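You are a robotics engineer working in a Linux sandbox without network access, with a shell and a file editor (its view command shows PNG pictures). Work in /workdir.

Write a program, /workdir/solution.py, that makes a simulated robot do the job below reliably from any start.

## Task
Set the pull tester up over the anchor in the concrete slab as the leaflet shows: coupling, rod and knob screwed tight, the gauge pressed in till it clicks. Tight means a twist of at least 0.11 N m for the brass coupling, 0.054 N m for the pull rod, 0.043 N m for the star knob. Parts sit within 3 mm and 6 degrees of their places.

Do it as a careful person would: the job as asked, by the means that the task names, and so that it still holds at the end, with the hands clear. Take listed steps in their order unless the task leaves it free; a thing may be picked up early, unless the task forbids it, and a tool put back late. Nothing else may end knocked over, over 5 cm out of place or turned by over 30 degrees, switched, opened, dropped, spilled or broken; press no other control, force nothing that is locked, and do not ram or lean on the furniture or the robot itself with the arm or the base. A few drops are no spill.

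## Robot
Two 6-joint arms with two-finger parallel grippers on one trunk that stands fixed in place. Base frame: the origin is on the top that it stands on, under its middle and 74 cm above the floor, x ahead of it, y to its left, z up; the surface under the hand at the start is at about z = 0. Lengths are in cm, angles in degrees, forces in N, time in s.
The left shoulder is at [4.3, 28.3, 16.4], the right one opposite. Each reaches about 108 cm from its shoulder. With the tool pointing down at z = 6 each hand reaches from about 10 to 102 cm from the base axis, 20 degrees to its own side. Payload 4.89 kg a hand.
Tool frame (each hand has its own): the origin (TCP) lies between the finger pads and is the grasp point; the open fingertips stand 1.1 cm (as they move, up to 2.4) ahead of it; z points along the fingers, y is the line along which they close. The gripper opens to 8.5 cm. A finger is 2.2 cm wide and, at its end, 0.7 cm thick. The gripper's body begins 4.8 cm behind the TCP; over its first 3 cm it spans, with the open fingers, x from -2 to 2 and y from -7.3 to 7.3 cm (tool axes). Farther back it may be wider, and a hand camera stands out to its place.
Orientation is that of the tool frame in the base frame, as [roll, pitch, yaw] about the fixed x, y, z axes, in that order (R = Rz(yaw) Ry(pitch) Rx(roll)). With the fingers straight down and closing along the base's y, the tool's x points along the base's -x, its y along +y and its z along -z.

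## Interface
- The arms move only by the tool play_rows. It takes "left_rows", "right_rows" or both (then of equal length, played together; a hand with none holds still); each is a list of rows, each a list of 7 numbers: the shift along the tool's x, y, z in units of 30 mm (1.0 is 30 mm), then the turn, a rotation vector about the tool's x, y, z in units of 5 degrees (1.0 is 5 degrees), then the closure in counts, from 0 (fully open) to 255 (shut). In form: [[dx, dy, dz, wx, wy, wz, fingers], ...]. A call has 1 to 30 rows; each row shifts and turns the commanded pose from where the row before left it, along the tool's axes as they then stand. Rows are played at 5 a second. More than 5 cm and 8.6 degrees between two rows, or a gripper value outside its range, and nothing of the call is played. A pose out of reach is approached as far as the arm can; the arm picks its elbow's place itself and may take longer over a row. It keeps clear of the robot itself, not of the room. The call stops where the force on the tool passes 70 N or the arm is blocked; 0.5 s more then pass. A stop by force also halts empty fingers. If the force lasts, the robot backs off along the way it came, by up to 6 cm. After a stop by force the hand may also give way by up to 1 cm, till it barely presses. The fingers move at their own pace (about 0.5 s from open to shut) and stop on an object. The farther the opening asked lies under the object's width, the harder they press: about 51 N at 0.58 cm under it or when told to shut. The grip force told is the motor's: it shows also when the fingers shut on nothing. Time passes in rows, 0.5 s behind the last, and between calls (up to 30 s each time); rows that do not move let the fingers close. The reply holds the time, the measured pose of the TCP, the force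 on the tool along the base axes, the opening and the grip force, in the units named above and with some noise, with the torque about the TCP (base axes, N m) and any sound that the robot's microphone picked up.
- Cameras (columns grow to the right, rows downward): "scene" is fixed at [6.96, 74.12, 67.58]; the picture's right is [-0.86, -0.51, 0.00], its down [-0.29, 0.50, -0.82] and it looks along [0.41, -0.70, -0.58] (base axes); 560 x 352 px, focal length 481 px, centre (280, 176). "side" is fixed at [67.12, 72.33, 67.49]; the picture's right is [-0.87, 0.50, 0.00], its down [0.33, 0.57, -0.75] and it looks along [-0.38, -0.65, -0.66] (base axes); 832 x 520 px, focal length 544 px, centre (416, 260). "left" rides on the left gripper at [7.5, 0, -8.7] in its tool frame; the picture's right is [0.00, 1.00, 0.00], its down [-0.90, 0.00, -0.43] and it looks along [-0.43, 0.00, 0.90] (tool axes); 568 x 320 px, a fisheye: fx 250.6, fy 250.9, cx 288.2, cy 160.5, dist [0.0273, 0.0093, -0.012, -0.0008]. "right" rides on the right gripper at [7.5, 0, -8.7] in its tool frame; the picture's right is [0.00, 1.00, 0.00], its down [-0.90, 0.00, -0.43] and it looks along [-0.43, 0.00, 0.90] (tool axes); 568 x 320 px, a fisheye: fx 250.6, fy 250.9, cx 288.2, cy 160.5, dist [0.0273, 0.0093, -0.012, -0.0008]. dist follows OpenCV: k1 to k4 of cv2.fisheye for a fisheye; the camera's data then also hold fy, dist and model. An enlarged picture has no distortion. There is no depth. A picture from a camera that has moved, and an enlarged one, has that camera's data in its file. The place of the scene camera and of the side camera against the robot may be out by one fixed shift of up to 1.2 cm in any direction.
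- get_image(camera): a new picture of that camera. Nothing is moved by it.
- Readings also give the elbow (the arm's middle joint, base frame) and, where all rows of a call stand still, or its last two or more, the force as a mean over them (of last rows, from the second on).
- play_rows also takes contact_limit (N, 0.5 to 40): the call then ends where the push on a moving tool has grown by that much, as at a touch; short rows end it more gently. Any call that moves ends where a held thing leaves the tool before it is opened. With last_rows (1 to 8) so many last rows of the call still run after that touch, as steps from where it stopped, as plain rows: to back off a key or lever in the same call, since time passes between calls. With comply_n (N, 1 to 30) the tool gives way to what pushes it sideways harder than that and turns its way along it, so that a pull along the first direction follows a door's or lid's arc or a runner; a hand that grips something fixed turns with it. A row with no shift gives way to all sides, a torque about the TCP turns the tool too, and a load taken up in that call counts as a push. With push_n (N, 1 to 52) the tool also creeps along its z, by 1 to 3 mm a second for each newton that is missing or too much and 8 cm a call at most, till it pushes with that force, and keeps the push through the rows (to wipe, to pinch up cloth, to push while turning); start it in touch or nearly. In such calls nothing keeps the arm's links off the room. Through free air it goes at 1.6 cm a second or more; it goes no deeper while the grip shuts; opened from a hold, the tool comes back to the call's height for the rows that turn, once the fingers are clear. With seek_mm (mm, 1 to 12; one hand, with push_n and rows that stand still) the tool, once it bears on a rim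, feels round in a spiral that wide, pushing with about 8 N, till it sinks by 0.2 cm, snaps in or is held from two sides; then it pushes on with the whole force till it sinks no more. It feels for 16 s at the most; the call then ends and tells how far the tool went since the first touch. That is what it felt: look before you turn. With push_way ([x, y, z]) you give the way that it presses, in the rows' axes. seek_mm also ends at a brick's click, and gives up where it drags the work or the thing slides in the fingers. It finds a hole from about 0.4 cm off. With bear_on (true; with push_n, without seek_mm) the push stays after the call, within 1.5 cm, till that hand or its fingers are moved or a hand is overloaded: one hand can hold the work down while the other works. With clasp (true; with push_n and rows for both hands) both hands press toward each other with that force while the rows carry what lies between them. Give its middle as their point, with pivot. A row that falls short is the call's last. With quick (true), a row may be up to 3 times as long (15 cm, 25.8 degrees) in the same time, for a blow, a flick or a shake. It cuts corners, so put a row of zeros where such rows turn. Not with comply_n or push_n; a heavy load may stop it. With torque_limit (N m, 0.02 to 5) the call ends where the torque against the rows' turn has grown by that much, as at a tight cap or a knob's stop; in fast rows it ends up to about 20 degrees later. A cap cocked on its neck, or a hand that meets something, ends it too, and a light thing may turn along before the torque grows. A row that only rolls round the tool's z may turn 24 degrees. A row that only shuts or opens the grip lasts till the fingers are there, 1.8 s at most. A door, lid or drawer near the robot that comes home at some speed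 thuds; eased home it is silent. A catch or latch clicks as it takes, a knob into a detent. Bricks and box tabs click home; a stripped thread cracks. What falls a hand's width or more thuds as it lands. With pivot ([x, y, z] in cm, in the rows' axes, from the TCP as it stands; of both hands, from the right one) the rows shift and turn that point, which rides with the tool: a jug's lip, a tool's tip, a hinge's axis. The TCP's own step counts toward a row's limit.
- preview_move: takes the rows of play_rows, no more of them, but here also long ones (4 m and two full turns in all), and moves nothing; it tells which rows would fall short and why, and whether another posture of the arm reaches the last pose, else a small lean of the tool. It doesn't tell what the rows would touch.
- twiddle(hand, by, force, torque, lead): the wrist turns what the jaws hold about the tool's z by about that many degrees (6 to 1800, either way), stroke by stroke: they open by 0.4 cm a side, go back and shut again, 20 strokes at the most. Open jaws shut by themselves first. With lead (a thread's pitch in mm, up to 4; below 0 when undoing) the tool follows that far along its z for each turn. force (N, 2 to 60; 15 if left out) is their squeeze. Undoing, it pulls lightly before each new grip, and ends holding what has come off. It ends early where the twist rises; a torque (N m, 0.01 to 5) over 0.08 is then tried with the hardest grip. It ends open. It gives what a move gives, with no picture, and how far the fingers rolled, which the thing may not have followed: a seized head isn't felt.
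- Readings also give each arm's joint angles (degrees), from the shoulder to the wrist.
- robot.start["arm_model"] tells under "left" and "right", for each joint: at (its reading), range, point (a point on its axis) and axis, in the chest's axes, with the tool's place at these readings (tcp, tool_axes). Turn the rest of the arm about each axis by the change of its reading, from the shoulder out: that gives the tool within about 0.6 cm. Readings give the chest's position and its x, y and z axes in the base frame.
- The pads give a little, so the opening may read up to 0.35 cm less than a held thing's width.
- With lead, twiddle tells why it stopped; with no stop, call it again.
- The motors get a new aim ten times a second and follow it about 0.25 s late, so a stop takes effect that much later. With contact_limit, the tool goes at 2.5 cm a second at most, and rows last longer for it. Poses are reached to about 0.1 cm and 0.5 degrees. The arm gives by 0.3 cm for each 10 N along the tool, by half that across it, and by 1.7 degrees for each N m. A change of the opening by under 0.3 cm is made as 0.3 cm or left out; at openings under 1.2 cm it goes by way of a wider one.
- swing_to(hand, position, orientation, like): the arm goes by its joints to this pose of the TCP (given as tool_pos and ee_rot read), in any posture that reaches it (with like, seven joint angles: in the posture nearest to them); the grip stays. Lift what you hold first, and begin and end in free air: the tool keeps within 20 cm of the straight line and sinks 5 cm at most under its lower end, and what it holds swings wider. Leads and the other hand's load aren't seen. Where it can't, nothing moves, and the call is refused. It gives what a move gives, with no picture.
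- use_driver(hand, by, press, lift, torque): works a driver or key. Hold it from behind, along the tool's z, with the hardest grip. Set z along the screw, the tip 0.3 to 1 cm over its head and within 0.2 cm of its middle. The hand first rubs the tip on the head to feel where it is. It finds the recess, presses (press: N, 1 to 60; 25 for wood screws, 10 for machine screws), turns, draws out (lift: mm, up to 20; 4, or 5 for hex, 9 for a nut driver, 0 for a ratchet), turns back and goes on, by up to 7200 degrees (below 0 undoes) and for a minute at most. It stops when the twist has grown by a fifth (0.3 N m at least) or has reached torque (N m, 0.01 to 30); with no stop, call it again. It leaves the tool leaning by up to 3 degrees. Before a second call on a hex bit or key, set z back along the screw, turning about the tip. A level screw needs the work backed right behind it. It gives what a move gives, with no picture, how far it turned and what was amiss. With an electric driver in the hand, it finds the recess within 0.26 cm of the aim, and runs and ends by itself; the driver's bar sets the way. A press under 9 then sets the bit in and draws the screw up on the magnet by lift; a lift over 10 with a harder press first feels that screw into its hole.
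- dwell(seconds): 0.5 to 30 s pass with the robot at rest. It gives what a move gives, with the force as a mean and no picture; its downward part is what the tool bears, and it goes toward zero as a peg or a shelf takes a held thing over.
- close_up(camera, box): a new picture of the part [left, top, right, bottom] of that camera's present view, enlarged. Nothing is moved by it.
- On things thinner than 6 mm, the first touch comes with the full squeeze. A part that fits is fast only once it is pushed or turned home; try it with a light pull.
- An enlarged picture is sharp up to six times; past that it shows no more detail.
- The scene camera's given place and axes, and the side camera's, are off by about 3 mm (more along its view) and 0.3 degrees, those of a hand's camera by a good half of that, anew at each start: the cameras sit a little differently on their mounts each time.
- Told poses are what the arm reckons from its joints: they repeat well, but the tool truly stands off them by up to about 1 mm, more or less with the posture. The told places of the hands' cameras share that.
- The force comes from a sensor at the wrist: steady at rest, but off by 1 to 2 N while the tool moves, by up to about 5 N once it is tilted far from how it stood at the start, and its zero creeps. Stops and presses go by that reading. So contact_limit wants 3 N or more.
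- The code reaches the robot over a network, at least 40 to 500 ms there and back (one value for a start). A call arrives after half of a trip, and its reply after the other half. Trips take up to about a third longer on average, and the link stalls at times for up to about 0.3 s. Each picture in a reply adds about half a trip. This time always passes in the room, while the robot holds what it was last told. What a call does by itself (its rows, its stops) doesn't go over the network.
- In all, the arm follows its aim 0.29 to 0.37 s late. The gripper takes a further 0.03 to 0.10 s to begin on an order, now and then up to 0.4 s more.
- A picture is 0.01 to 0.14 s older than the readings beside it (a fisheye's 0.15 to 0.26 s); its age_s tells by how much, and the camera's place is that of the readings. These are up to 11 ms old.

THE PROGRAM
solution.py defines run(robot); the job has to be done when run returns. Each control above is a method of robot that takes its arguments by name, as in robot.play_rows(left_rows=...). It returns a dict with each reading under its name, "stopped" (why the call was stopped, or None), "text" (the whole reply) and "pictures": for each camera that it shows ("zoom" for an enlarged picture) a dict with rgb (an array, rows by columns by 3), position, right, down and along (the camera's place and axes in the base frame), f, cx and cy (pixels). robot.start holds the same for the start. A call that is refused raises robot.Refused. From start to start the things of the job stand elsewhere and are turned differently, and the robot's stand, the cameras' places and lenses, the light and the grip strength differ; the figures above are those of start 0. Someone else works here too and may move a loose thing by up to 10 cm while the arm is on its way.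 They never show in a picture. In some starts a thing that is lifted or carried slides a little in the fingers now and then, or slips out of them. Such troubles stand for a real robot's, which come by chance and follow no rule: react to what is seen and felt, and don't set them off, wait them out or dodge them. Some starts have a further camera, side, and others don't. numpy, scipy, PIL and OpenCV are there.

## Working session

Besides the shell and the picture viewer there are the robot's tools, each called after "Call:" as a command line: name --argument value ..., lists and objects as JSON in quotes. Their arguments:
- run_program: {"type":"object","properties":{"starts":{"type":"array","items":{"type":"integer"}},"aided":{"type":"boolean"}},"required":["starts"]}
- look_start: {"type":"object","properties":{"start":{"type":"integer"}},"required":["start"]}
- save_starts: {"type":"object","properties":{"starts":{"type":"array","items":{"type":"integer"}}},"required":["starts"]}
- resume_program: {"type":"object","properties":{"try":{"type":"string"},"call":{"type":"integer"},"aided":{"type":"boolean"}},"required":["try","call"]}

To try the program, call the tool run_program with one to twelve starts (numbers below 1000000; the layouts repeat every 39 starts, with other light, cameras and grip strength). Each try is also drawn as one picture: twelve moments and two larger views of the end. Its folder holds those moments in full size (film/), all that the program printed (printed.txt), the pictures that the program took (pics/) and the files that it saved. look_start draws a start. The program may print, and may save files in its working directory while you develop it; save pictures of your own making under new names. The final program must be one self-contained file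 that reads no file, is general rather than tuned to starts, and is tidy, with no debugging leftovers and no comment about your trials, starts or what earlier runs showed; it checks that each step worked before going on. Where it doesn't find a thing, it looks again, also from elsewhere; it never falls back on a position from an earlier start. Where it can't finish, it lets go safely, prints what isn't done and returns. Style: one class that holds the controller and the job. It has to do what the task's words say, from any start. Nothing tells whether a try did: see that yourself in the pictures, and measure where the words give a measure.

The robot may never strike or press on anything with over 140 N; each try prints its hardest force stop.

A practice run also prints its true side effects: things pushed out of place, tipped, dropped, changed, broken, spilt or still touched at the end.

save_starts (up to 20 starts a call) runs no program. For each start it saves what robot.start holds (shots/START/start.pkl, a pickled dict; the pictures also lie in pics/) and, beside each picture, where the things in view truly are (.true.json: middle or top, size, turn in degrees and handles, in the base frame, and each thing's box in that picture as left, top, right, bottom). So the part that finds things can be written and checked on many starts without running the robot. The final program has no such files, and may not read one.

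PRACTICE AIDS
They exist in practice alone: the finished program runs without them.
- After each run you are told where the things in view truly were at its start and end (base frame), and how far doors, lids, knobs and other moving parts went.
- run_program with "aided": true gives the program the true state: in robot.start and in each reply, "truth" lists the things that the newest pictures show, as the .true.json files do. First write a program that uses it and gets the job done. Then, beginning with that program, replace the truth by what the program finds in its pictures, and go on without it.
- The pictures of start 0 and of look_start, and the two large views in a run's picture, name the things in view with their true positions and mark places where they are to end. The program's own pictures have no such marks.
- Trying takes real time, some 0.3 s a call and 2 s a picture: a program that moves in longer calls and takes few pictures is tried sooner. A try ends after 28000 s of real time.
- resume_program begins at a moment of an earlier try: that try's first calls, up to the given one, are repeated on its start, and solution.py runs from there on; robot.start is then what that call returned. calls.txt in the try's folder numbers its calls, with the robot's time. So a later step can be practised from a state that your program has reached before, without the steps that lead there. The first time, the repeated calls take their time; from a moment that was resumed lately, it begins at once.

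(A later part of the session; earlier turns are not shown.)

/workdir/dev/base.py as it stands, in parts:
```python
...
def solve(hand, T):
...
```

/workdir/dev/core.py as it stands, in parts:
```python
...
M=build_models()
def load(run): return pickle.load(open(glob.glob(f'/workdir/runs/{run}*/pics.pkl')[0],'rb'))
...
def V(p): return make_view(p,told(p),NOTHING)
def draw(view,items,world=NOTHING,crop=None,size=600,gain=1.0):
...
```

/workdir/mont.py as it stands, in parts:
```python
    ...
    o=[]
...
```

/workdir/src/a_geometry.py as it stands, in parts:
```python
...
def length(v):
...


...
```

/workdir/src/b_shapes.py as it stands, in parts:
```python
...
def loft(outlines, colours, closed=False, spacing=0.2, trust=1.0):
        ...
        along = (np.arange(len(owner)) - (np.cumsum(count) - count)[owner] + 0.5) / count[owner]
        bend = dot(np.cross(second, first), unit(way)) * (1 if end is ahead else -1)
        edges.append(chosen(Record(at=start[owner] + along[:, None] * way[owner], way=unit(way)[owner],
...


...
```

View /workdir/v/a.png

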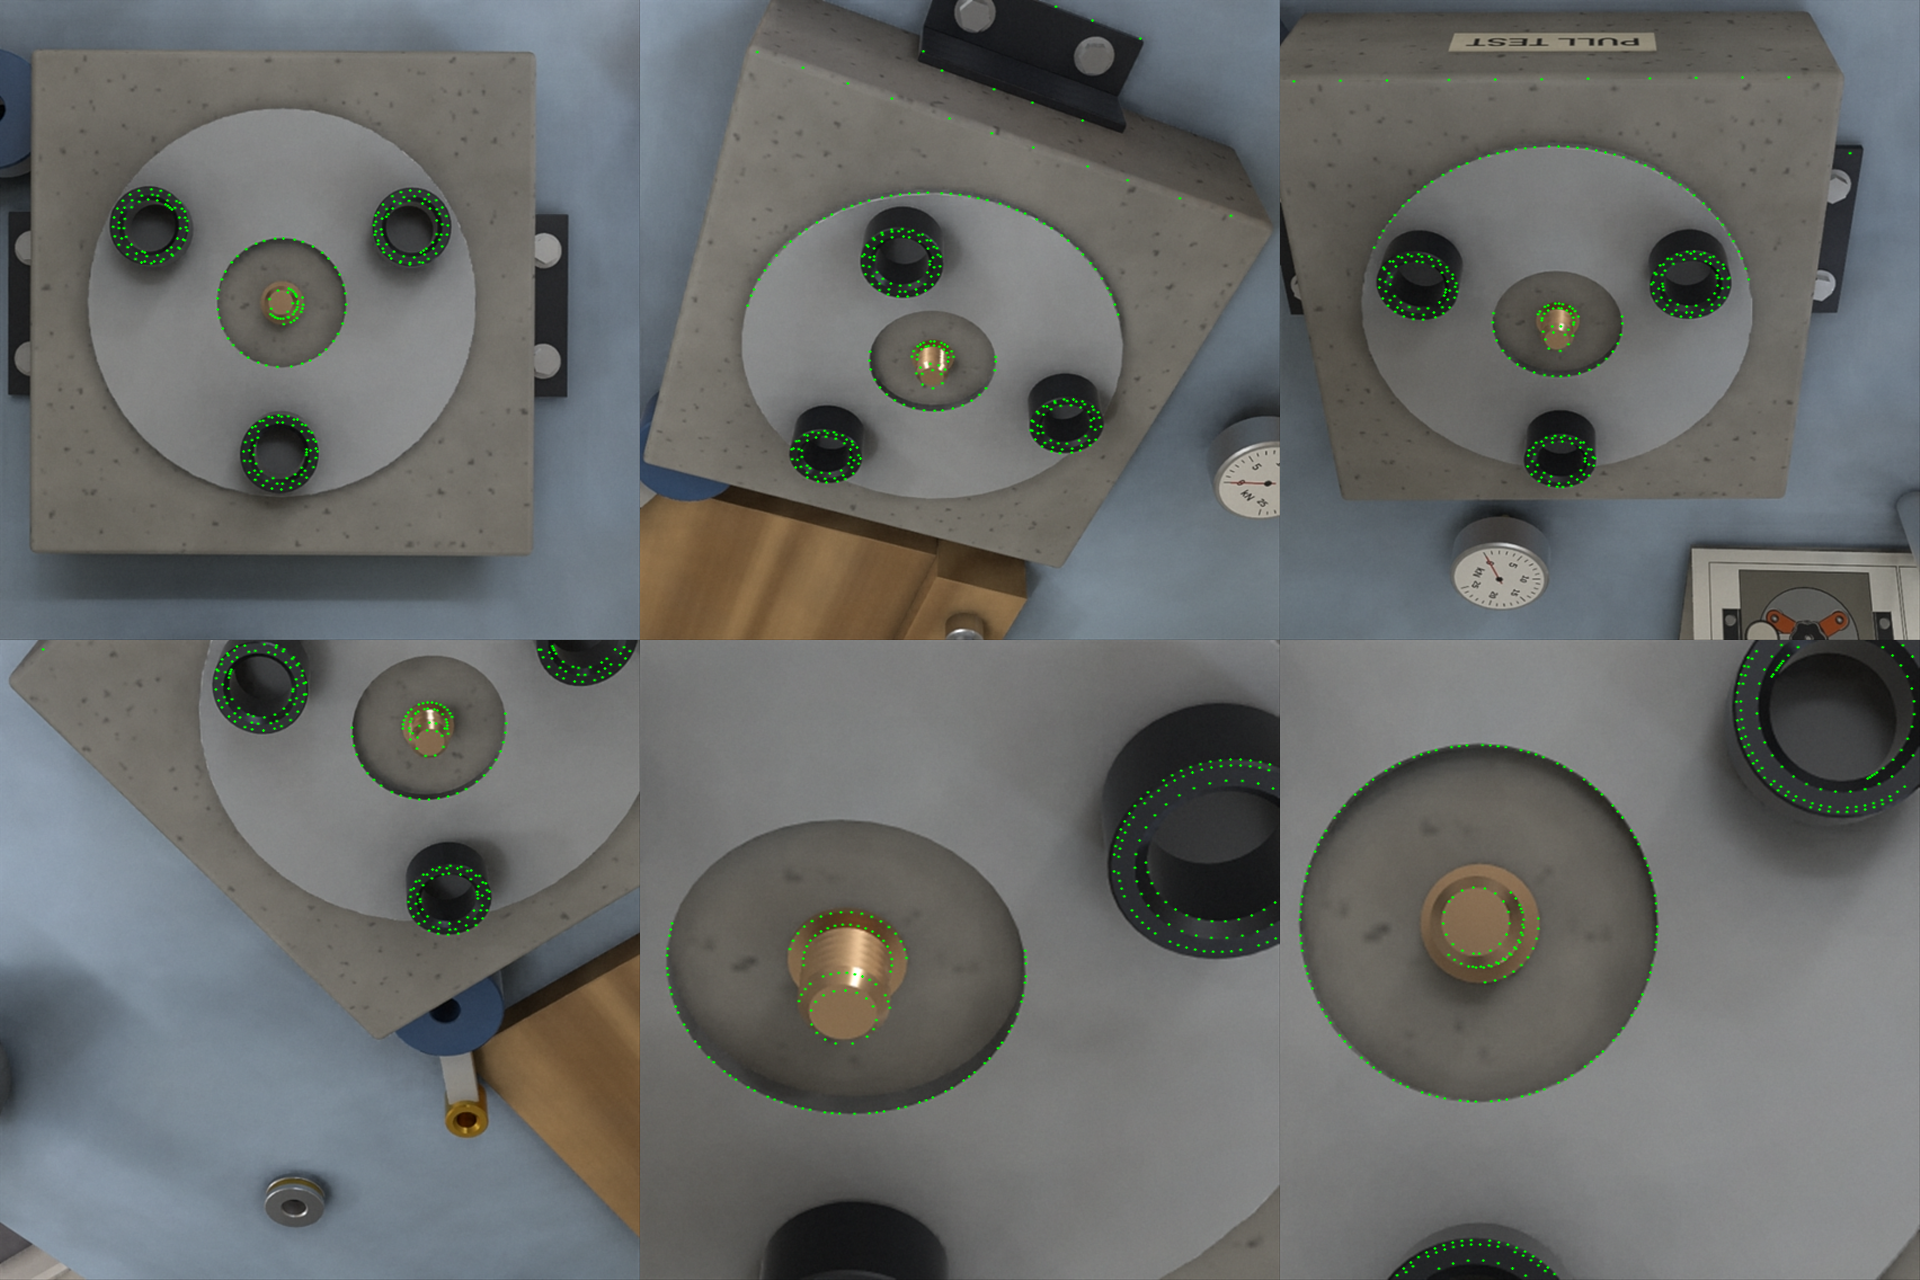

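```bash
cd /workdir/src; sed -i 's/(1 if end is ahead else -1)/(-1 if end is ahead else 1)/' b_shapes.py
cat >> d_vision.py <<'EOF'

def calibrate(shape, pose, views, world, freedom):
    """The shape's pose and the one correction of the camera's mount that make all views agree."""
    told, mount = [view.pose for view in views], np.zeros(6)
    stiff = np.diag([0] * freedom.shape[1] + [1 / 0.2] * 3 + [1 / 0.0035] * 3) ** 2 * 0.02 ** 2
    for reach in (0.5, 0.4, 0.3, 0.2, 0.15, 0.1, 0.07, 0.05, 0.05):
        rows, gaps, weights = [], [], []
        for view in views:
            pixels = view.f / length(pose[:3, 3] - view.pose[:3, 3])
            seen = outline(shape, pose, view, obstacles(view, world, pose[:3, 3], shape.radius))
            if len(seen.at):
                gap, strength = match(view, seen, max(2.0, reach * pixels))
                own = (pull(view, seen, view.pose[:3, 3]).reshape(-1, 2, 3) @ view.pose[:3, :3]).reshape(-1, 6)
                rows.append(np.hstack([pull(view, seen, pose[:3, 3]) @ freedom, -own]) / pixels)
                gaps.append(gap / pixels)
                weights.append(3 * strength * seen.share)
        rows, gaps, weights = np.vstack(rows), np.hstack(gaps), np.hstack(weights)
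        step, so_far = np.zeros(len(stiff)), np.hstack([np.zeros(freedom.shape[1]), mount])
        for loose in (3, 1.5, 1, 1):
            weighted = rows.T * weights / (1 + ((gaps - rows @ step) / (0.35 * reach + 0.01) / loose) ** 2) ** 2
            step = np.linalg.solve(weighted @ rows + stiff, weighted @ gaps - stiff @ so_far)
        pose, mount = about(pose[:3, 3], nudge(freedom @ step[:-6])) @ pose, mount + step[-6:]
        for view, base in zip(views, told):
            view.pose = base @ nudge(mount)
    return pose, nudge(mount)

EOF
cd ../dev; cat >> core.py <<'EOF'
FLAT=np.eye(6)[:,[0,1,5]]
def rings(shape,pairs,centres=((0,0),),reach=0.12):
    """per-ring residuals: dr,dz"""
    G={}
    for T,v in pairs:
        pix=v.f/length(carry(T,shape.middle)-v.pose[:3,3])
        o=outline(shape,T,v,NOTHING,1.5)
        if not len(o.at): continue
        gap,st=match(v,o,max(2,reach*pix)); J=pull(v,o,T[:3,3])[:,:3]@T[:3,:3]/pix
        L=carry(inverse(T),o.at); C=np.array(centres,float)
        for l,j,g,s in zip(L,J,gap/pix,st):
            for ci,c in enumerate(C):
                d=l[:2]-c; r=np.hypot(*d)
                G.setdefault((min(ci,1),round(r+0.002,2),round(l[2],2)),[]).append((j[:2]@d/max(r,1e-6),j[2],g,s))
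    for k in sorted(G):
        a=np.array(G[k])
        if len(a)<25: continue
        x=np.zeros(2)
        for it in range(8):
            w=a[:,3]/(1+((a[:,2]-a[:,:2]@x)/0.03)**2)
            x=np.linalg.solve((a[:,:2].T*w)@a[:,:2]+0.3*np.eye(2),(a[:,:2].T*w)@a[:,2])
        print(k,len(a),'-> r %.3f z %.3f'%(k[1]+x[0],k[2]+x[1]),'strength %.2f inl %.2f'%(a[:,3].mean(),np.mean((np.abs(a[:,2]-a[:,:2]@x)<0.03)&(a[:,3]>0))))
EOF
cat > t4.py <<'EOF'
from core import *
P=load('005'); vs=[V(p) for p in P[:8]]
T=upright((31.97,0.55,0))
T,m=calibrate(M['slab'],T,vs,NOTHING,np.eye(6)[:,[0,1,2,5]]); print(step_of(T),step_of(m),agreement(M['slab'],T,vs))
ims=[]; pairs=[]
for i in range(8):
    Ti=fit(M['slab'],T,[vs[i]],freedom=FLAT); pairs.append((Ti,vs[i])); print(step_of(Ti))
    if i in (0,3,6): ims.append(draw(vs[i],[(M['slab'],Ti)],size=640))
rings(M['slab'],pairs,[(0,0)]+[SOCKET_CIRCLE*heading(a)[:2] for a in (0,120,240)])
mont(ims,'/workdir/v/a.png',3)
EOF
python3 t4.py | awk '!/^\(1, [2-9]/ && !/^\(1, 1[0-9]/'
```

```text
[31.991  0.573  0.294  0.     0.    -0.004] [ 0.032 -0.003 -0.256 -0.     0.    -0.   ] (np.float64(0.6197821097818379), np.float64(5.42241052595195))
[31.974  0.594  0.294  0.     0.    -0.006]
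[32.     0.569  0.294  0.     0.    -0.004]
[32.001  0.578  0.294  0.     0.    -0.005]
[31.971  0.56   0.294  0.     0.    -0.003]
[32.006  0.556  0.294  0.     0.    -0.007]
[32.017  0.558  0.294  0.     0.    -0.013]
[32.003  0.539  0.294  0.     0.    -0.001]
[31.963  0.591  0.294  0.     0.    -0.006]
(0, np.float64(0.43), np.float64(7.65)) 120 -> r 0.436 z 7.500 strength 0.69 inl 0.84
(0, np.float64(0.6), np.float64(6.35)) 109 -> r 0.598 z 6.413 strength 0.76 inl 0.74
(0, np.float64(0.6), np.float64(7.5)) 213 -> r 0.598 z 7.366 strength 0.39 inl 0.48
(0, np.float64(0.8), np.float64(6.3)) 110 -> r 0.798 z 6.263 strength 0.72 inl 0.92
(0, np.float64(0.8), np.float64(6.35)) 205 -> r 0.804 z 6.288 strength 0.70 inl 0.93
(0, np.float64(2.4), np.float64(6.3)) 589 -> r 2.414 z 6.198 strength 0.82 inl 0.74
(0, np.float64(2.4), np.float64(6.6)) 730 -> r 2.383 z 6.632 strength 0.90 inl 1.00
(0, np.float64(4.06), np.float64(6.6)) 26 -> r 4.022 z 6.641 strength 0.86 inl 0.88
(0, np.float64(4.06), np.float64(8.15)) 30 -> r 4.026 z 8.134 strength 0.80 inl 0.47
(0, np.float64(4.07), np.float64(6.6)) 26 -> r 4.034 z 6.638 strength 0.85 inl 0.85
(0, np.float64(4.07), np.float64(8.15)) 31 -> r 4.035 z 8.144 strength 0.81 inl 0.48
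(0, np.float64(4.1), np.float64(6.6)) 27 -> r 4.070 z 6.630 strength 0.81 inl 0.78
(0, np.float64(4.1), np.float64(8.15)) 27 -> r 4.062 z 8.130 strength 0.83 inl 0.52
(0, np.float64(4.12), np.float64(8.2)) 28 -> r 4.058 z 8.171 strength 0.54 inl 0.50
(0, np.float64(4.14), np.float64(6.6)) 27 -> r 4.114 z 6.624 strength 0.84 inl 0.70
(0, np.float64(4.14), np.float64(8.15)) 30 -> r 4.107 z 8.144 strength 0.77 inl 0.53
(0, np.float64(4.19), np.float64(6.6)) 30 -> r 4.165 z 6.621 strength 0.78 inl 0.70
(0, np.float64(4.19), np.float64(8.15)) 29 -> r 4.154 z 8.145 strength 0.82 inl 0.59
(0, np.float64(4.25), np.float64(6.6)) 30 -> r 4.221 z 6.625 strength 0.81 inl 0.73
(0, np.float64(4.25), np.float64(8.15)) 29 -> r 4.218 z 8.148 strength 0.82 inl 0.59
(0, np.float64(4.29), np.float64(8.2)) 29 -> r 4.221 z 8.176 strength 0.59 inl 0.62
(0, np.float64(4.31), np.float64(8.2)) 33 -> r 4.321 z 8.144 strength 0.77 inl 0.94
(0, np.float64(4.33), np.float64(6.6)) 28 -> r 4.292 z 6.629 strength 0.80 inl 0.82
(0, np.float64(4.33), np.float64(8.15)) 28 -> r 4.273 z 8.124 strength 0.79 inl 0.57
(0, np.float64(4.35), np.float64(8.2)) 37 -> r 4.362 z 8.155 strength 0.79 inl 0.89
(0, np.float64(4.41), np.float64(6.6)) 28 -> r 4.376 z 6.625 strength 0.80 inl 0.79
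(0, np.float64(4.41), np.float64(8.15)) 26 -> r 4.381 z 8.152 strength 0.80 inl 0.65
(0, np.float64(4.43), np.float64(8.2)) 36 -> r 4.445 z 8.157 strength 0.74 inl 0.83
(0, np.float64(4.44), np.float64(8.2)) 28 -> r 4.351 z 8.186 strength 0.57 inl 0.54
(0, np.float64(4.5), np.float64(6.6)) 28 -> r 4.491 z 6.599 strength 0.85 inl 0.68
(0, np.float64(4.5), np.float64(8.15)) 30 -> r 4.448 z 8.144 strength 0.82 inl 0.53
(0, np.float64(4.55), np.float64(8.2)) 32 -> r 4.568 z 8.161 strength 0.68 inl 0.78
(0, np.float64(4.6), np.float64(6.6)) 28 -> r 4.589 z 6.599 strength 0.83 inl 0.71
(0, np.float64(4.6), np.float64(8.15)) 27 -> r 4.575 z 8.161 strength 0.78 inl 0.74
(0, np.float64(4.69), np.float64(8.2)) 33 -> r 4.712 z 8.147 strength 0.69 inl 0.73
(0, np.float64(4.71), np.float64(6.6)) 26 -> r 4.676 z 6.608 strength 0.85 inl 0.77
(0, np.float64(4.71), np.float64(8.15)) 26 -> r 4.657 z 8.149 strength 0.83 inl 0.73
(0, np.float64(4.81), np.float64(6.6)) 25 -> r 4.787 z 6.603 strength 0.86 inl 0.64
(0, np.float64(4.81), np.float64(8.15)) 29 -> r 4.764 z 8.158 strength 0.83 inl 0.66
(0, np.float64(4.86), np.float64(8.2)) 34 -> r 4.898 z 8.162 strength 0.70 inl 0.79
(0, np.float64(4.93), np.float64(8.15)) 27 -> r 4.886 z 8.161 strength 0.84 inl 0.63
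(0, np.float64(5.04), np.float64(8.15)) 29 -> r 4.991 z 8.157 strength 0.79 inl 0.62
(0, np.float64(5.04), np.float64(8.2)) 29 -> r 5.097 z 8.151 strength 0.68 inl 0.83
(0, np.float64(5.23), np.float64(8.2)) 31 -> r 5.269 z 8.169 strength 0.72 inl 0.39
(0, np.float64(5.24), np.float64(8.05)) 25 -> r 5.287 z 7.952 strength 0.83 inl 0.56
(0, np.float64(5.28), np.float64(8.15)) 27 -> r 5.273 z 8.157 strength 0.87 inl 0.63
(0, np.float64(5.39), np.float64(8.15)) 29 -> r 5.463 z 8.143 strength 0.85 inl 0.62
(0, np.float64(5.42), np.float64(8.2)) 32 -> r 5.352 z 8.150 strength 0.66 inl 0.53
(0, np.float64(5.51), np.float64(8.15)) 25 -> r 5.571 z 8.149 strength 0.88 inl 0.72
(0, np.float64(5.56), np.float64(8.05)) 25 -> r 5.489 z 7.964 strength 0.70 inl 0.72
(0, np.float64(5.6), np.float64(8.2)) 32 -> r 5.496 z 8.158 strength 0.66 inl 0.72
(0, np.float64(5.62), np.float64(8.15)) 30 -> r 5.679 z 8.132 strength 0.84 inl 0.67
(0, np.float64(5.74), np.float64(8.15)) 25 -> r 5.800 z 8.130 strength 0.88 inl 0.72
(0, np.float64(5.78), np.float64(8.2)) 32 -> r 5.712 z 8.151 strength 0.66 inl 0.72
(0, np.float64(5.84), np.float64(8.15)) 28 -> r 5.876 z 8.133 strength 0.82 inl 0.71
(0, np.float64(5.95), np.float64(8.15)) 26 -> r 6.004 z 8.112 strength 0.89 inl 0.69
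(0, np.float64(5.95), np.float64(8.2)) 29 -> r 5.901 z 8.141 strength 0.74 inl 0.90
(0, np.float64(6.0), np.float64(8.05)) 25 -> r 5.940 z 7.980 strength 0.73 inl 0.76
(0, np.float64(6.05), np.float64(8.15)) 25 -> r 6.098 z 8.108 strength 0.87 inl 0.76
(0, np.float64(6.1), np.float64(8.2)) 30 -> r 6.059 z 8.141 strength 0.72 inl 0.77
(0, np.float64(6.14), np.float64(8.15)) 25 -> r 6.159 z 8.141 strength 0.87 inl 0.76
(0, np.float64(6.23), np.float64(8.15)) 28 -> r 6.264 z 8.116 strength 0.86 inl 0.71
(0, np.float64(6.23), np.float64(8.2)) 28 -> r 6.196 z 8.145 strength 0.67 inl 0.75
(0, np.float64(6.33), np.float64(8.2)) 28 -> r 6.297 z 8.145 strength 0.68 inl 0.86
(0, np.float64(6.35), np.float64(8.05)) 25 -> r 6.305 z 7.990 strength 0.73 inl 0.76
(0, np.float64(6.39), np.float64(8.15)) 31 -> r 6.424 z 8.114 strength 0.87 inl 0.81
(0, np.float64(6.46), np.float64(8.15)) 26 -> r 6.502 z 8.101 strength 0.88 inl 0.96
(0, np.float64(6.47), np.float64(8.2)) 30 -> r 6.433 z 8.153 strength 0.70 inl 0.80
(0, np.float64(6.49), np.float64(8.2)) 28 -> r 6.456 z 8.149 strength 0.67 inl 0.86
(0, np.float64(6.52), np.float64(8.15)) 25 -> r 6.556 z 8.105 strength 0.86 inl 0.92
(0, np.float64(6.58), np.float64(8.15)) 30 -> r 6.613 z 8.108 strength 0.83 inl 0.83
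(0, np.float64(6.63), np.float64(8.15)) 25 -> r 6.664 z 8.101 strength 0.91 inl 0.96
(0, np.float64(6.67), np.float64(8.15)) 29 -> r 6.699 z 8.112 strength 0.85 inl 0.83
(0, np.float64(6.7), np.float64(8.15)) 26 -> r 6.726 z 8.113 strength 0.90 inl 0.81
(0, np.float64(6.72), np.float64(8.15)) 26 -> r 6.750 z 8.104 strength 0.88 inl 0.85
(0, np.float64(6.74), np.float64(8.15)) 28 -> r 6.764 z 8.116 strength 0.90 inl 0.82
(0, np.float64(6.75), np.float64(8.15)) 26 -> r 6.773 z 8.114 strength 0.90 inl 0.73
(0, np.float64(7.2), np.float64(6.3)) 340 -> r 7.142 z 6.135 strength 0.57 inl 0.41
(0, np.float64(7.2), np.float64(6.6)) 1198 -> r 7.174 z 6.596 strength 0.84 inl 0.94
(0, np.float64(9.41), np.float64(6.3)) 26 -> r 9.422 z 6.240 strength 0.59 inl 0.58
(0, np.float64(9.43), np.float64(6.3)) 28 -> r 9.426 z 6.244 strength 0.63 inl 0.46
(0, np.float64(9.48), np.float64(6.3)) 25 -> r 9.483 z 6.234 strength 0.58 inl 0.56
(0, np.float64(9.56), np.float64(6.3)) 30 -> r 9.566 z 6.242 strength 0.48 inl 0.37
(0, np.float64(9.66), np.float64(6.3)) 25 -> r 9.655 z 6.266 strength 0.55 inl 0.44
(0, np.float64(9.94), np.float64(6.3)) 26 -> r 9.932 z 6.258 strength 0.61 inl 0.42
(0, np.float64(10.11), np.float64(6.3)) 27 -> r 10.104 z 6.244 strength 0.53 inl 0.37
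(0, np.float64(10.74), np.float64(6.3)) 29 -> r 10.750 z 6.208 strength 0.52 inl 0.48
(0, np.float64(11.53), np.float64(6.3)) 28 -> r 11.510 z 6.254 strength 0.51 inl 0.39
(0, np.float64(12.13), np.float64(6.3)) 28 -> r 12.128 z 6.241 strength 0.53 inl 0.36
(0, np.float64(12.78), np.float64(6.3)) 26 -> r 12.768 z 6.260 strength 0.55 inl 0.35
(1, np.float64(0.95), np.float64(6.6)) 238 -> r 0.915 z 6.645 strength 0.71 inl 0.79
(1, np.float64(0.95), np.float64(8.05)) 388 -> r 0.923 z 7.956 strength 0.75 inl 0.78
(1, np.float64(1.1), np.float64(8.2)) 558 -> r 1.077 z 8.139 strength 0.70 inl 0.78
(1, np.float64(1.3), np.float64(8.2)) 733 -> r 1.363 z 8.154 strength 0.68 inl 0.57
(1, np.float64(1.35), np.float64(6.6)) 598 -> r 1.368 z 6.624 strength 0.84 inl 0.80
(1, np.float64(1.35), np.float64(6.7)) 30 -> r 1.356 z 6.700 strength 0.80 inl 0.80
(1, np.float64(1.35), np.float64(6.89)) 31 -> r 1.354 z 6.890 strength 0.80 inl 0.84
(1, np.float64(1.35), np.float64(7.08)) 29 -> r 1.354 z 7.080 strength 0.81 inl 0.83
(1, np.float64(1.35), np.float64(7.28)) 30 -> r 1.356 z 7.280 strength 0.84 inl 0.77
(1, np.float64(1.35), np.float64(7.47)) 29 -> r 1.359 z 7.470 strength 0.86 inl 0.72
(1, np.float64(1.35), np.float64(7.67)) 31 -> r 1.371 z 7.670 strength 0.88 inl 0.77
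(1, np.float64(1.35), np.float64(7.86)) 30 -> r 1.379 z 7.860 strength 0.88 inl 0.77
(1, np.float64(1.35), np.float64(8.05)) 30 -> r 1.383 z 8.050 strength 0.89 inl 0.77
(1, np.float64(1.35), np.float64(8.15)) 983 -> r 1.381 z 8.113 strength 0.85 inl 0.67
(1, np.float64(2.66), np.float64(6.6)) 25 -> r 2.628 z 6.600 strength 0.79 inl 0.88
(1, np.float64(2.76), np.float64(6.6)) 26 -> r 2.716 z 6.607 strength 0.76 inl 0.85
(1, np.float64(2.87), np.float64(6.6)) 26 -> r 2.833 z 6.602 strength 0.83 inl 0.92
(1, np.float64(2.97), np.float64(6.6)) 27 -> r 2.941 z 6.593 strength 0.85 inl 0.96
(1, np.float64(3.0), np.float64(6.6)) 33 -> r 3.016 z 6.629 strength 0.89 inl 1.00
(1, np.float64(3.01), np.float64(6.6)) 29 -> r 3.026 z 6.629 strength 0.90 inl 1.00
(1, np.float64(3.03), np.float64(6.6)) 29 -> r 3.048 z 6.628 strength 0.88 inl 1.00
(1, np.float64(3.05), np.float64(6.3)) 25 -> r 3.042 z 6.224 strength 0.80 inl 0.64
(1, np.float64(3.05), np.float64(6.6)) 34 -> r 3.068 z 6.630 strength 0.90 inl 1.00
(1, np.float64(3.08), np.float64(6.6)) 27 -> r 3.046 z 6.596 strength 0.85 inl 0.96
(1, np.float64(3.09), np.float64(6.6)) 30 -> r 3.108 z 6.629 strength 0.89 inl 1.00
(1, np.float64(3.12), np.float64(6.6)) 30 -> r 3.138 z 6.628 strength 0.90 inl 1.00
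(1, np.float64(3.17), np.float64(6.6)) 31 -> r 3.189 z 6.629 strength 0.89 inl 1.00
(1, np.float64(3.19), np.float64(6.6)) 26 -> r 3.150 z 6.596 strength 0.85 inl 1.00
(1, np.float64(3.22), np.float64(6.6)) 32 -> r 3.240 z 6.627 strength 0.89 inl 1.00
(1, np.float64(3.28), np.float64(6.3)) 27 -> r 3.280 z 6.238 strength 0.82 inl 0.78
(1, np.float64(3.28), np.float64(6.6)) 31 -> r 3.300 z 6.630 strength 0.90 inl 1.00
(1, np.float64(3.3), np.float64(6.6)) 27 -> r 3.262 z 6.598 strength 0.86 inl 1.00
(1, np.float64(3.35), np.float64(6.3)) 28 -> r 3.348 z 6.243 strength 0.85 inl 0.75
(1, np.float64(3.35), np.float64(6.6)) 29 -> r 3.372 z 6.628 strength 0.90 inl 1.00
(1, np.float64(3.41), np.float64(6.6)) 27 -> r 3.373 z 6.600 strength 0.86 inl 1.00
(1, np.float64(3.42), np.float64(6.3)) 25 -> r 3.413 z 6.235 strength 0.87 inl 0.80
(1, np.float64(3.42), np.float64(6.6)) 31 -> r 3.443 z 6.630 strength 0.90 inl 1.00
(1, np.float64(3.5), np.float64(6.3)) 25 -> r 3.497 z 6.230 strength 0.85 inl 0.80
(1, np.float64(3.5), np.float64(6.6)) 25 -> r 3.524 z 6.628 strength 0.90 inl 1.00
(1, np.float64(3.52), np.float64(6.6)) 26 -> r 3.479 z 6.598 strength 0.85 inl 1.00
(1, np.float64(3.58), np.float64(6.3)) 26 -> r 3.564 z 6.218 strength 0.86 inl 0.81
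(1, np.float64(3.58), np.float64(6.6)) 33 -> r 3.606 z 6.630 strength 0.90 inl 1.00
(1, np.float64(3.64), np.float64(6.6)) 27 -> r 3.591 z 6.599 strength 0.86 inl 1.00
(1, np.float64(3.66), np.float64(6.3)) 27 -> r 3.637 z 6.214 strength 0.84 inl 0.85
(1, np.float64(3.66), np.float64(6.6)) 30 -> r 3.687 z 6.630 strength 0.90 inl 1.00
(1, np.float64(3.75), np.float64(6.3)) 31 -> r 3.733 z 6.227 strength 0.79 inl 0.74
(1, np.float64(3.75), np.float64(6.6)) 60 -> r 3.740 z 6.597 strength 0.88 inl 0.65
(1, np.float64(3.84), np.float64(6.3)) 27 -> r 3.822 z 6.236 strength 0.84 inl 0.70
(1, np.float64(3.84), np.float64(6.6)) 29 -> r 3.871 z 6.631 strength 0.90 inl 1.00
(1, np.float64(3.87), np.float64(6.6)) 27 -> r 3.833 z 6.589 strength 0.86 inl 0.96
(1, np.float64(3.93), np.float64(6.3)) 28 -> r 3.908 z 6.235 strength 0.83 inl 0.64
(1, np.float64(3.93), np.float64(6.6)) 25 -> r 3.969 z 6.621 strength 0.90 inl 0.96
(1, np.float64(3.98), np.float64(6.6)) 27 -> r 3.938 z 6.595 strength 0.86 inl 0.96
(1, np.float64(4.03), np.float64(6.3)) 27 -> r 4.017 z 6.245 strength 0.82 inl 0.63
(1, np.float64(4.03), np.float64(6.6)) 31 -> r 4.066 z 6.632 strength 0.90 inl 1.00
(1, np.float64(4.1), np.float64(6.6)) 27 -> r 4.055 z 6.592 strength 0.86 inl 1.00
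(1, np.float64(4.13), np.float64(6.6)) 31 -> r 4.182 z 6.629 strength 0.90 inl 1.00
(1, np.float64(4.22), np.float64(6.6)) 27 -> r 4.176 z 6.605 strength 0.86 inl 1.00
(1, np.float64(4.23), np.float64(6.3)) 25 -> r 4.209 z 6.240 strength 0.80 inl 0.64
(1, np.float64(4.23), np.float64(6.6)) 31 -> r 4.273 z 6.630 strength 0.90 inl 0.97
(1, np.float64(4.33), np.float64(6.3)) 34 -> r 4.297 z 6.250 strength 0.75 inl 0.59
(1, np.float64(4.33), np.float64(6.6)) 56 -> r 4.298 z 6.608 strength 0.89 inl 0.86
(1, np.float64(4.43), np.float64(6.3)) 27 -> r 4.413 z 6.233 strength 0.80 inl 0.67
(1, np.float64(4.43), np.float64(6.6)) 32 -> r 4.492 z 6.631 strength 0.90 inl 0.97
(1, np.float64(4.45), np.float64(6.6)) 25 -> r 4.410 z 6.597 strength 0.86 inl 0.96
(1, np.float64(4.53), np.float64(6.6)) 28 -> r 4.598 z 6.630 strength 0.90 inl 0.93
(1, np.float64(4.57), np.float64(6.6)) 28 -> r 4.524 z 6.592 strength 0.87 inl 0.96
(1, np.float64(4.61), np.float64(6.35)) 34 -> r 4.606 z 6.311 strength 0.69 inl 0.91
(1, np.float64(4.64), np.float64(6.3)) 43 -> r 4.645 z 6.249 strength 0.77 inl 0.72
(1, np.float64(4.64), np.float64(6.35)) 34 -> r 4.635 z 6.296 strength 0.73 inl 0.88
(1, np.float64(4.64), np.float64(6.6)) 31 -> r 4.709 z 6.626 strength 0.90 inl 0.94
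(1, np.float64(4.69), np.float64(6.3)) 28 -> r 4.683 z 6.275 strength 0.72 inl 0.71
(1, np.float64(4.69), np.float64(6.35)) 33 -> r 4.686 z 6.278 strength 0.71 inl 0.94
(1, np.float64(4.69), np.float64(6.6)) 27 -> r 4.650 z 6.588 strength 0.87 inl 0.96
(1, np.float64(4.74), np.float64(6.6)) 31 -> r 4.760 z 6.620 strength 0.90 inl 0.87
(1, np.float64(4.77), np.float64(6.35)) 32 -> r 4.766 z 6.287 strength 0.73 inl 1.00
(1, np.float64(4.8), np.float64(6.6)) 29 -> r 4.768 z 6.592 strength 0.87 inl 0.97
(1, np.float64(4.81), np.float64(7.5)) 35 -> r 4.817 z 7.423 strength 0.38 inl 0.43
(1, np.float64(4.83), np.float64(7.5)) 36 -> r 4.831 z 7.416 strength 0.46 inl 0.44
(1, np.float64(4.85), np.float64(6.6)) 28 -> r 4.869 z 6.628 strength 0.90 inl 0.93
(1, np.float64(4.87), np.float64(6.35)) 53 -> r 4.872 z 6.355 strength 0.71 inl 0.64
(1, np.float64(4.87), np.float64(7.5)) 35 -> r 4.869 z 7.405 strength 0.47 inl 0.46
< truncated lines 182-324 >
...94 z 8.139 strength 0.82 inl 0.54
(1, np.float64(8.13), np.float64(8.2)) 45 -> r 8.058 z 8.175 strength 0.59 inl 0.60
(1, np.float64(8.16), np.float64(6.6)) 27 -> r 8.122 z 6.589 strength 0.87 inl 0.96
(1, np.float64(8.17), np.float64(8.2)) 50 -> r 8.104 z 8.173 strength 0.62 inl 0.60
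(1, np.float64(8.18), np.float64(6.6)) 51 -> r 8.149 z 6.631 strength 0.86 inl 0.73
(1, np.float64(8.18), np.float64(8.15)) 59 -> r 8.147 z 8.141 strength 0.81 inl 0.59
(1, np.float64(8.23), np.float64(8.2)) 45 -> r 8.160 z 8.168 strength 0.59 inl 0.60
(1, np.float64(8.25), np.float64(6.6)) 46 -> r 8.217 z 6.627 strength 0.85 inl 0.74
(1, np.float64(8.25), np.float64(8.15)) 57 -> r 8.212 z 8.135 strength 0.82 inl 0.56
(1, np.float64(8.26), np.float64(8.2)) 68 -> r 8.274 z 8.154 strength 0.71 inl 0.82
(1, np.float64(8.27), np.float64(6.6)) 28 -> r 8.232 z 6.592 strength 0.87 inl 0.96
(1, np.float64(8.29), np.float64(8.2)) 45 -> r 8.209 z 8.179 strength 0.53 inl 0.47
(1, np.float64(8.3), np.float64(8.2)) 70 -> r 8.313 z 8.147 strength 0.74 inl 0.81
(1, np.float64(8.33), np.float64(6.6)) 46 -> r 8.301 z 6.622 strength 0.85 inl 0.76
(1, np.float64(8.33), np.float64(8.15)) 60 -> r 8.292 z 8.143 strength 0.80 inl 0.53
(1, np.float64(8.36), np.float64(6.6)) 25 -> r 8.326 z 6.597 strength 0.86 inl 0.96
(1, np.float64(8.36), np.float64(8.2)) 46 -> r 8.279 z 8.162 strength 0.60 inl 0.54
(1, np.float64(8.37), np.float64(8.2)) 67 -> r 8.385 z 8.150 strength 0.74 inl 0.81
(1, np.float64(8.41), np.float64(6.6)) 64 -> r 8.408 z 6.590 strength 0.81 inl 0.77
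(1, np.float64(8.41), np.float64(8.05)) 47 -> r 8.430 z 7.980 strength 0.74 inl 0.81
(1, np.float64(8.41), np.float64(8.15)) 50 -> r 8.349 z 8.112 strength 0.85 inl 0.64
(1, np.float64(8.44), np.float64(8.05)) 46 -> r 8.460 z 7.976 strength 0.71 inl 0.76
(1, np.float64(8.44), np.float64(8.2)) 44 -> r 8.338 z 8.160 strength 0.55 inl 0.59
(1, np.float64(8.46), np.float64(6.6)) 25 -> r 8.422 z 6.609 strength 0.87 inl 1.00
(1, np.float64(8.48), np.float64(8.2)) 62 -> r 8.498 z 8.142 strength 0.73 inl 0.89
(1, np.float64(8.5), np.float64(6.6)) 46 -> r 8.484 z 6.608 strength 0.85 inl 0.76
(1, np.float64(8.5), np.float64(8.15)) 57 -> r 8.456 z 8.140 strength 0.82 inl 0.63
(1, np.float64(8.51), np.float64(8.05)) 37 -> r 8.534 z 7.971 strength 0.74 inl 0.73
(1, np.float64(8.53), np.float64(8.2)) 43 -> r 8.433 z 8.164 strength 0.63 inl 0.67
(1, np.float64(8.57), np.float64(6.6)) 27 -> r 8.530 z 6.605 strength 0.86 inl 1.00
(1, np.float64(8.6), np.float64(6.6)) 59 -> r 8.593 z 6.599 strength 0.78 inl 0.73
(1, np.float64(8.6), np.float64(8.05)) 42 -> r 8.621 z 7.978 strength 0.74 inl 0.76
(1, np.float64(8.6), np.float64(8.15)) 58 -> r 8.540 z 8.133 strength 0.84 inl 0.62
(1, np.float64(8.62), np.float64(8.2)) 68 -> r 8.645 z 8.152 strength 0.76 inl 0.76
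(1, np.float64(8.63), np.float64(8.2)) 46 -> r 8.491 z 8.163 strength 0.67 inl 0.59
(1, np.float64(8.66), np.float64(6.6)) 27 -> r 8.623 z 6.592 strength 0.86 inl 1.00
(1, np.float64(8.71), np.float64(6.6)) 66 -> r 8.700 z 6.598 strength 0.75 inl 0.71
(1, np.float64(8.71), np.float64(8.05)) 49 -> r 8.741 z 7.969 strength 0.78 inl 0.78
(1, np.float64(8.71), np.float64(8.15)) 54 -> r 8.658 z 8.140 strength 0.85 inl 0.65
(1, np.float64(8.73), np.float64(8.2)) 45 -> r 8.617 z 8.168 strength 0.65 inl 0.62
(1, np.float64(8.76), np.float64(6.6)) 27 -> r 8.724 z 6.596 strength 0.86 inl 0.96
(1, np.float64(8.77), np.float64(8.2)) 68 -> r 8.808 z 8.150 strength 0.70 inl 0.72
(1, np.float64(8.81), np.float64(6.6)) 37 -> r 8.762 z 6.617 strength 0.81 inl 0.76
(1, np.float64(8.81), np.float64(8.15)) 58 -> r 8.720 z 8.129 strength 0.82 inl 0.60
(1, np.float64(8.83), np.float64(8.2)) 41 -> r 8.662 z 8.179 strength 0.62 inl 0.51
(1, np.float64(8.85), np.float64(6.6)) 47 -> r 8.824 z 6.579 strength 0.80 inl 0.81
(1, np.float64(8.85), np.float64(8.05)) 45 -> r 8.891 z 7.973 strength 0.75 inl 0.87
(1, np.float64(8.93), np.float64(6.6)) 37 -> r 8.878 z 6.617 strength 0.82 inl 0.81
(1, np.float64(8.93), np.float64(8.15)) 51 -> r 8.864 z 8.140 strength 0.84 inl 0.65
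(1, np.float64(8.94), np.float64(8.2)) 44 -> r 8.792 z 8.178 strength 0.62 inl 0.45
(1, np.float64(8.95), np.float64(6.6)) 26 -> r 8.911 z 6.599 strength 0.86 inl 1.00
(1, np.float64(8.95), np.float64(8.2)) 64 -> r 9.019 z 8.148 strength 0.67 inl 0.70
(1, np.float64(9.0), np.float64(8.05)) 48 -> r 9.067 z 7.968 strength 0.72 inl 0.77
(1, np.float64(9.04), np.float64(6.6)) 37 -> r 9.027 z 6.595 strength 0.85 inl 0.68
(1, np.float64(9.04), np.float64(8.15)) 58 -> r 8.961 z 8.154 strength 0.82 inl 0.60
(1, np.float64(9.05), np.float64(6.6)) 27 -> r 9.010 z 6.599 strength 0.86 inl 1.00
(1, np.float64(9.05), np.float64(8.2)) 44 -> r 8.927 z 8.214 strength 0.65 inl 0.30
(1, np.float64(9.13), np.float64(8.2)) 65 -> r 9.216 z 8.139 strength 0.68 inl 0.65
(1, np.float64(9.14), np.float64(6.6)) 26 -> r 9.105 z 6.599 strength 0.85 inl 1.00
(1, np.float64(9.16), np.float64(6.6)) 62 -> r 9.165 z 6.590 strength 0.80 inl 0.71
(1, np.float64(9.16), np.float64(8.05)) 40 -> r 9.244 z 7.960 strength 0.70 inl 0.65
(1, np.float64(9.16), np.float64(8.15)) 53 -> r 9.103 z 8.155 strength 0.84 inl 0.68
(1, np.float64(9.16), np.float64(8.2)) 40 -> r 9.053 z 8.200 strength 0.66 inl 0.25
(1, np.float64(9.23), np.float64(6.6)) 27 -> r 9.197 z 6.600 strength 0.86 inl 1.00
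(1, np.float64(9.28), np.float64(6.6)) 37 -> r 9.297 z 6.590 strength 0.85 inl 0.78
(1, np.float64(9.28), np.float64(8.15)) 51 -> r 9.329 z 8.157 strength 0.85 inl 0.59
(1, np.float64(9.28), np.float64(8.2)) 40 -> r 9.334 z 8.209 strength 0.73 inl 0.25
(1, np.float64(9.32), np.float64(6.6)) 51 -> r 9.286 z 6.596 strength 0.81 inl 0.86
(1, np.float64(9.32), np.float64(8.05)) 40 -> r 9.307 z 7.926 strength 0.72 inl 0.50
(1, np.float64(9.32), np.float64(8.2)) 63 -> r 9.276 z 8.150 strength 0.72 inl 0.56
(1, np.float64(9.39), np.float64(6.6)) 36 -> r 9.403 z 6.590 strength 0.86 inl 0.67
(1, np.float64(9.39), np.float64(8.15)) 54 -> r 9.428 z 8.161 strength 0.85 inl 0.59
(1, np.float64(9.39), np.float64(8.2)) 40 -> r 9.435 z 8.234 strength 0.74 inl 0.25
(1, np.float64(9.41), np.float64(6.6)) 26 -> r 9.376 z 6.596 strength 0.85 inl 0.96
(1, np.float64(9.48), np.float64(6.6)) 28 -> r 9.440 z 6.603 strength 0.70 inl 0.57
(1, np.float64(9.48), np.float64(8.05)) 45 -> r 9.381 z 7.954 strength 0.72 inl 0.60
(1, np.float64(9.5), np.float64(6.6)) 27 -> r 9.470 z 6.596 strength 0.85 inl 0.96
(1, np.float64(9.5), np.float64(8.2)) 39 -> r 9.627 z 8.178 strength 0.62 inl 0.44
(1, np.float64(9.51), np.float64(6.6)) 31 -> r 9.530 z 6.597 strength 0.85 inl 0.77
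(1, np.float64(9.51), np.float64(8.15)) 55 -> r 9.577 z 8.141 strength 0.85 inl 0.64
(1, np.float64(9.51), np.float64(8.2)) 59 -> r 9.418 z 8.138 strength 0.70 inl 0.80
(1, np.float64(9.59), np.float64(6.6)) 27 -> r 9.564 z 6.593 strength 0.85 inl 0.96
(1, np.float64(9.61), np.float64(8.2)) 38 -> r 9.764 z 8.192 strength 0.73 inl 0.47
(1, np.float64(9.62), np.float64(6.6)) 31 -> r 9.642 z 6.598 strength 0.84 inl 0.87
(1, np.float64(9.62), np.float64(8.15)) 51 -> r 9.682 z 8.142 strength 0.84 inl 0.67
(1, np.float64(9.64), np.float64(6.6)) 31 -> r 9.599 z 6.610 strength 0.65 inl 0.61
(1, np.float64(9.64), np.float64(8.05)) 41 -> r 9.562 z 7.968 strength 0.82 inl 0.78
(1, np.float64(9.68), np.float64(6.6)) 26 -> r 9.645 z 6.603 strength 0.83 inl 0.92
(1, np.float64(9.7), np.float64(8.2)) 59 -> r 9.630 z 8.148 strength 0.70 inl 0.78
(1, np.float64(9.72), np.float64(8.2)) 40 -> r 9.851 z 8.162 strength 0.65 inl 0.45
(1, np.float64(9.74), np.float64(6.6)) 28 -> r 9.755 z 6.604 strength 0.86 inl 0.93
(1, np.float64(9.74), np.float64(8.15)) 54 -> r 9.818 z 8.112 strength 0.87 inl 0.76
(1, np.float64(9.76), np.float64(6.6)) 26 -> r 9.722 z 6.607 strength 0.76 inl 0.85
(1, np.float64(9.79), np.float64(6.6)) 30 -> r 9.738 z 6.623 strength 0.73 inl 0.77
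(1, np.float64(9.79), np.float64(8.05)) 41 -> r 9.738 z 7.956 strength 0.79 inl 0.83
(1, np.float64(9.82), np.float64(8.2)) 36 -> r 9.959 z 8.166 strength 0.74 inl 0.64
(1, np.float64(9.84), np.float64(6.6)) 28 -> r 9.853 z 6.606 strength 0.86 inl 0.96
(1, np.float64(9.84), np.float64(8.15)) 53 -> r 9.909 z 8.120 strength 0.88 inl 0.75
(1, np.float64(9.85), np.float64(6.6)) 25 -> r 9.821 z 6.600 strength 0.79 inl 0.88
(1, np.float64(9.87), np.float64(8.2)) 60 -> r 9.814 z 8.149 strength 0.67 inl 0.75
(1, np.float64(9.92), np.float64(8.2)) 41 -> r 10.033 z 8.151 strength 0.74 inl 0.63
(1, np.float64(9.93), np.float64(6.6)) 57 -> r 9.902 z 6.609 strength 0.78 inl 0.75
(1, np.float64(9.93), np.float64(8.05)) 46 -> r 9.884 z 7.959 strength 0.74 inl 0.76
(1, np.float64(9.95), np.float64(8.15)) 54 -> r 10.007 z 8.111 strength 0.86 inl 0.80
(1, np.float64(10.02), np.float64(8.2)) 89 -> r 9.973 z 8.188 strength 0.68 inl 0.44
(1, np.float64(10.05), np.float64(6.6)) 58 -> r 10.039 z 6.595 strength 0.79 inl 0.79
(1, np.float64(10.05), np.float64(8.05)) 39 -> r 9.999 z 7.973 strength 0.79 inl 0.82
(1, np.float64(10.05), np.float64(8.15)) 55 -> r 10.103 z 8.114 strength 0.85 inl 0.78
(1, np.float64(10.11), np.float64(8.2)) 39 -> r 10.197 z 8.168 strength 0.67 inl 0.62
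(1, np.float64(10.14), np.float64(6.6)) 50 -> r 10.131 z 6.593 strength 0.76 inl 0.74
(1, np.float64(10.14), np.float64(8.05)) 46 -> r 10.090 z 7.982 strength 0.71 inl 0.80
(1, np.float64(10.14), np.float64(8.15)) 55 -> r 10.185 z 8.107 strength 0.87 inl 0.80
(1, np.float64(10.16), np.float64(8.2)) 62 -> r 10.114 z 8.150 strength 0.68 inl 0.73
(1, np.float64(10.2), np.float64(8.2)) 33 -> r 10.286 z 8.142 strength 0.79 inl 0.67
(1, np.float64(10.22), np.float64(6.6)) 38 -> r 10.178 z 6.638 strength 0.66 inl 0.79
(1, np.float64(10.22), np.float64(8.05)) 46 -> r 10.171 z 7.984 strength 0.71 inl 0.80
(1, np.float64(10.23), np.float64(8.15)) 54 -> r 10.273 z 8.110 strength 0.87 inl 0.78
(1, np.float64(10.27), np.float64(6.6)) 37 -> r 10.227 z 6.643 strength 0.73 inl 0.86
(1, np.float64(10.27), np.float64(8.05)) 37 -> r 10.230 z 7.973 strength 0.82 inl 0.92
(1, np.float64(10.27), np.float64(8.2)) 57 -> r 10.233 z 8.142 strength 0.71 inl 0.82
(1, np.float64(10.28), np.float64(8.2)) 39 -> r 10.348 z 8.168 strength 0.77 inl 0.64
(1, np.float64(10.3), np.float64(6.6)) 38 -> r 10.256 z 6.644 strength 0.72 inl 0.89
(1, np.float64(10.3), np.float64(8.05)) 41 -> r 10.270 z 7.956 strength 0.79 inl 0.85
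(1, np.float64(10.31), np.float64(8.15)) 54 -> r 10.342 z 8.114 strength 0.86 inl 0.72
(1, np.float64(10.35), np.float64(8.2)) 34 -> r 10.431 z 8.134 strength 0.77 inl 0.68
(1, np.float64(10.36), np.float64(8.2)) 58 -> r 10.326 z 8.142 strength 0.70 inl 0.79
(1, np.float64(10.39), np.float64(8.15)) 52 -> r 10.431 z 8.099 strength 0.89 inl 0.81
(1, np.float64(10.41), np.float64(8.2)) 37 -> r 10.473 z 8.158 strength 0.76 inl 0.62
(1, np.float64(10.42), np.float64(8.2)) 58 -> r 10.387 z 8.145 strength 0.69 inl 0.76
(1, np.float64(10.45), np.float64(8.2)) 52 -> r 10.416 z 8.147 strength 0.62 inl 0.71
(1, np.float64(10.46), np.float64(8.15)) 53 -> r 10.494 z 8.106 strength 0.89 inl 0.77
(1, np.float64(10.47), np.float64(8.2)) 39 -> r 10.535 z 8.148 strength 0.80 inl 0.62
(1, np.float64(10.52), np.float64(8.15)) 51 -> r 10.543 z 8.121 strength 0.89 inl 0.73
(1, np.float64(10.52), np.float64(8.2)) 38 -> r 10.560 z 8.165 strength 0.75 inl 0.55
(1, np.float64(10.56), np.float64(8.2)) 39 -> r 10.616 z 8.176 strength 0.76 inl 0.51
(1, np.float64(10.57), np.float64(8.15)) 54 -> r 10.600 z 8.106 strength 0.88 inl 0.70
(1, np.float64(10.6), np.float64(8.2)) 35 -> r 10.677 z 8.113 strength 0.80 inl 0.71
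(1, np.float64(10.61), np.float64(8.15)) 50 -> r 10.640 z 8.107 strength 0.90 inl 0.80
(1, np.float64(10.62), np.float64(8.2)) 34 -> r 10.674 z 8.170 strength 0.79 inl 0.59
(1, np.float64(10.64), np.float64(8.2)) 35 -> r 10.707 z 8.128 strength 0.83 inl 0.77
(1, np.float64(10.65), np.float64(8.15)) 57 -> r 10.681 z 8.104 strength 0.87 inl 0.82
(1, np.float64(10.65), np.float64(8.2)) 34 -> r 10.717 z 8.144 strength 0.75 inl 0.65
(1, np.float64(10.67), np.float64(8.15)) 52 -> r 10.703 z 8.100 strength 0.89 inl 0.92
(1, np.float64(10.69), np.float64(8.15)) 54 -> r 10.722 z 8.103 strength 0.86 inl 0.87
(1, np.float64(10.7), np.float64(8.15)) 55 -> r 10.733 z 8.100 strength 0.87 inl 0.89
(1, np.float64(11.78), np.float64(6.6)) 25 -> r 11.754 z 6.600 strength 0.79 inl 0.88
(1, np.float64(11.83), np.float64(6.6)) 26 -> r 11.795 z 6.607 strength 0.76 inl 0.85
(1, np.float64(11.88), np.float64(6.6)) 26 -> r 11.850 z 6.603 strength 0.83 inl 0.92
(1, np.float64(11.92), np.float64(6.6)) 27 -> r 11.897 z 6.593 strength 0.85 inl 0.96
(1, np.float64(11.96), np.float64(6.6)) 27 -> r 11.934 z 6.596 strength 0.85 inl 0.96
(1, np.float64(12.01), np.float64(6.6)) 26 -> r 11.980 z 6.597 strength 0.85 inl 0.96
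(1, np.float64(12.05), np.float64(6.6)) 27 -> r 12.021 z 6.598 strength 0.86 inl 1.00
(1, np.float64(12.08), np.float64(6.6)) 27 -> r 12.052 z 6.601 strength 0.86 inl 1.00
(1, np.float64(12.12), np.float64(6.6)) 26 -> r 12.090 z 6.599 strength 0.85 inl 1.00
(1, np.float64(12.16), np.float64(6.6)) 27 -> r 12.126 z 6.600 strength 0.86 inl 1.00
(1, np.float64(12.2), np.float64(6.6)) 26 -> r 12.168 z 6.599 strength 0.86 inl 1.00
(1, np.float64(12.23), np.float64(6.6)) 27 -> r 12.204 z 6.590 strength 0.86 inl 0.96
(1, np.float64(12.26), np.float64(6.6)) 27 -> r 12.231 z 6.596 strength 0.86 inl 0.96
(1, np.float64(12.29), np.float64(6.6)) 27 -> r 12.259 z 6.593 strength 0.86 inl 1.00
(1, np.float64(12.32), np.float64(6.6)) 27 -> r 12.289 z 6.605 strength 0.86 inl 1.00
(1, np.float64(12.35), np.float64(6.6)) 25 -> r 12.320 z 6.610 strength 0.87 inl 1.00
(1, np.float64(12.37), np.float64(6.6)) 25 -> r 12.343 z 6.598 strength 0.86 inl 0.96
(1, np.float64(12.4), np.float64(6.6)) 28 -> r 12.369 z 6.593 strength 0.87 inl 0.96
(1, np.float64(12.42), np.float64(6.6)) 27 -> r 12.391 z 6.589 strength 0.87 inl 0.96
(1, np.float64(12.44), np.float64(6.6)) 29 -> r 12.417 z 6.593 strength 0.87 inl 0.97
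(1, np.float64(12.46), np.float64(6.6)) 26 -> r 12.433 z 6.599 strength 0.87 inl 0.96
(1, np.float64(12.48), np.float64(6.6)) 28 -> r 12.451 z 6.603 strength 0.88 inl 1.00
(1, np.float64(12.5), np.float64(6.6)) 28 -> r 12.471 z 6.602 strength 0.87 inl 1.00
(1, np.float64(12.51), np.float64(6.6)) 28 -> r 12.484 z 6.599 strength 0.87 inl 1.00
(1, np.float64(12.53), np.float64(6.6)) 29 -> r 12.504 z 6.597 strength 0.87 inl 0.97
(1, np.float64(12.55), np.float64(6.6)) 29 -> r 12.523 z 6.591 strength 0.86 inl 0.93
(1, np.float64(12.56), np.float64(6.6)) 57 -> r 12.535 z 6.593 strength 0.87 inl 0.91
(1, np.float64(12.57), np.float64(6.6)) 29 -> r 12.544 z 6.604 strength 0.88 inl 0.97
(1, np.float64(12.58), np.float64(6.6)) 30 -> r 12.551 z 6.606 strength 0.88 inl 1.00
(1, np.float64(12.59), np.float64(6.3)) 28 -> r 12.549 z 6.270 strength 0.58 inl 0.25
(1, np.float64(12.59), np.float64(6.6)) 83 -> r 12.563 z 6.600 strength 0.87 inl 0.99
(1, np.float64(12.6), np.float64(6.6)) 26 -> r 12.568 z 6.597 strength 0.87 inl 0.92
```

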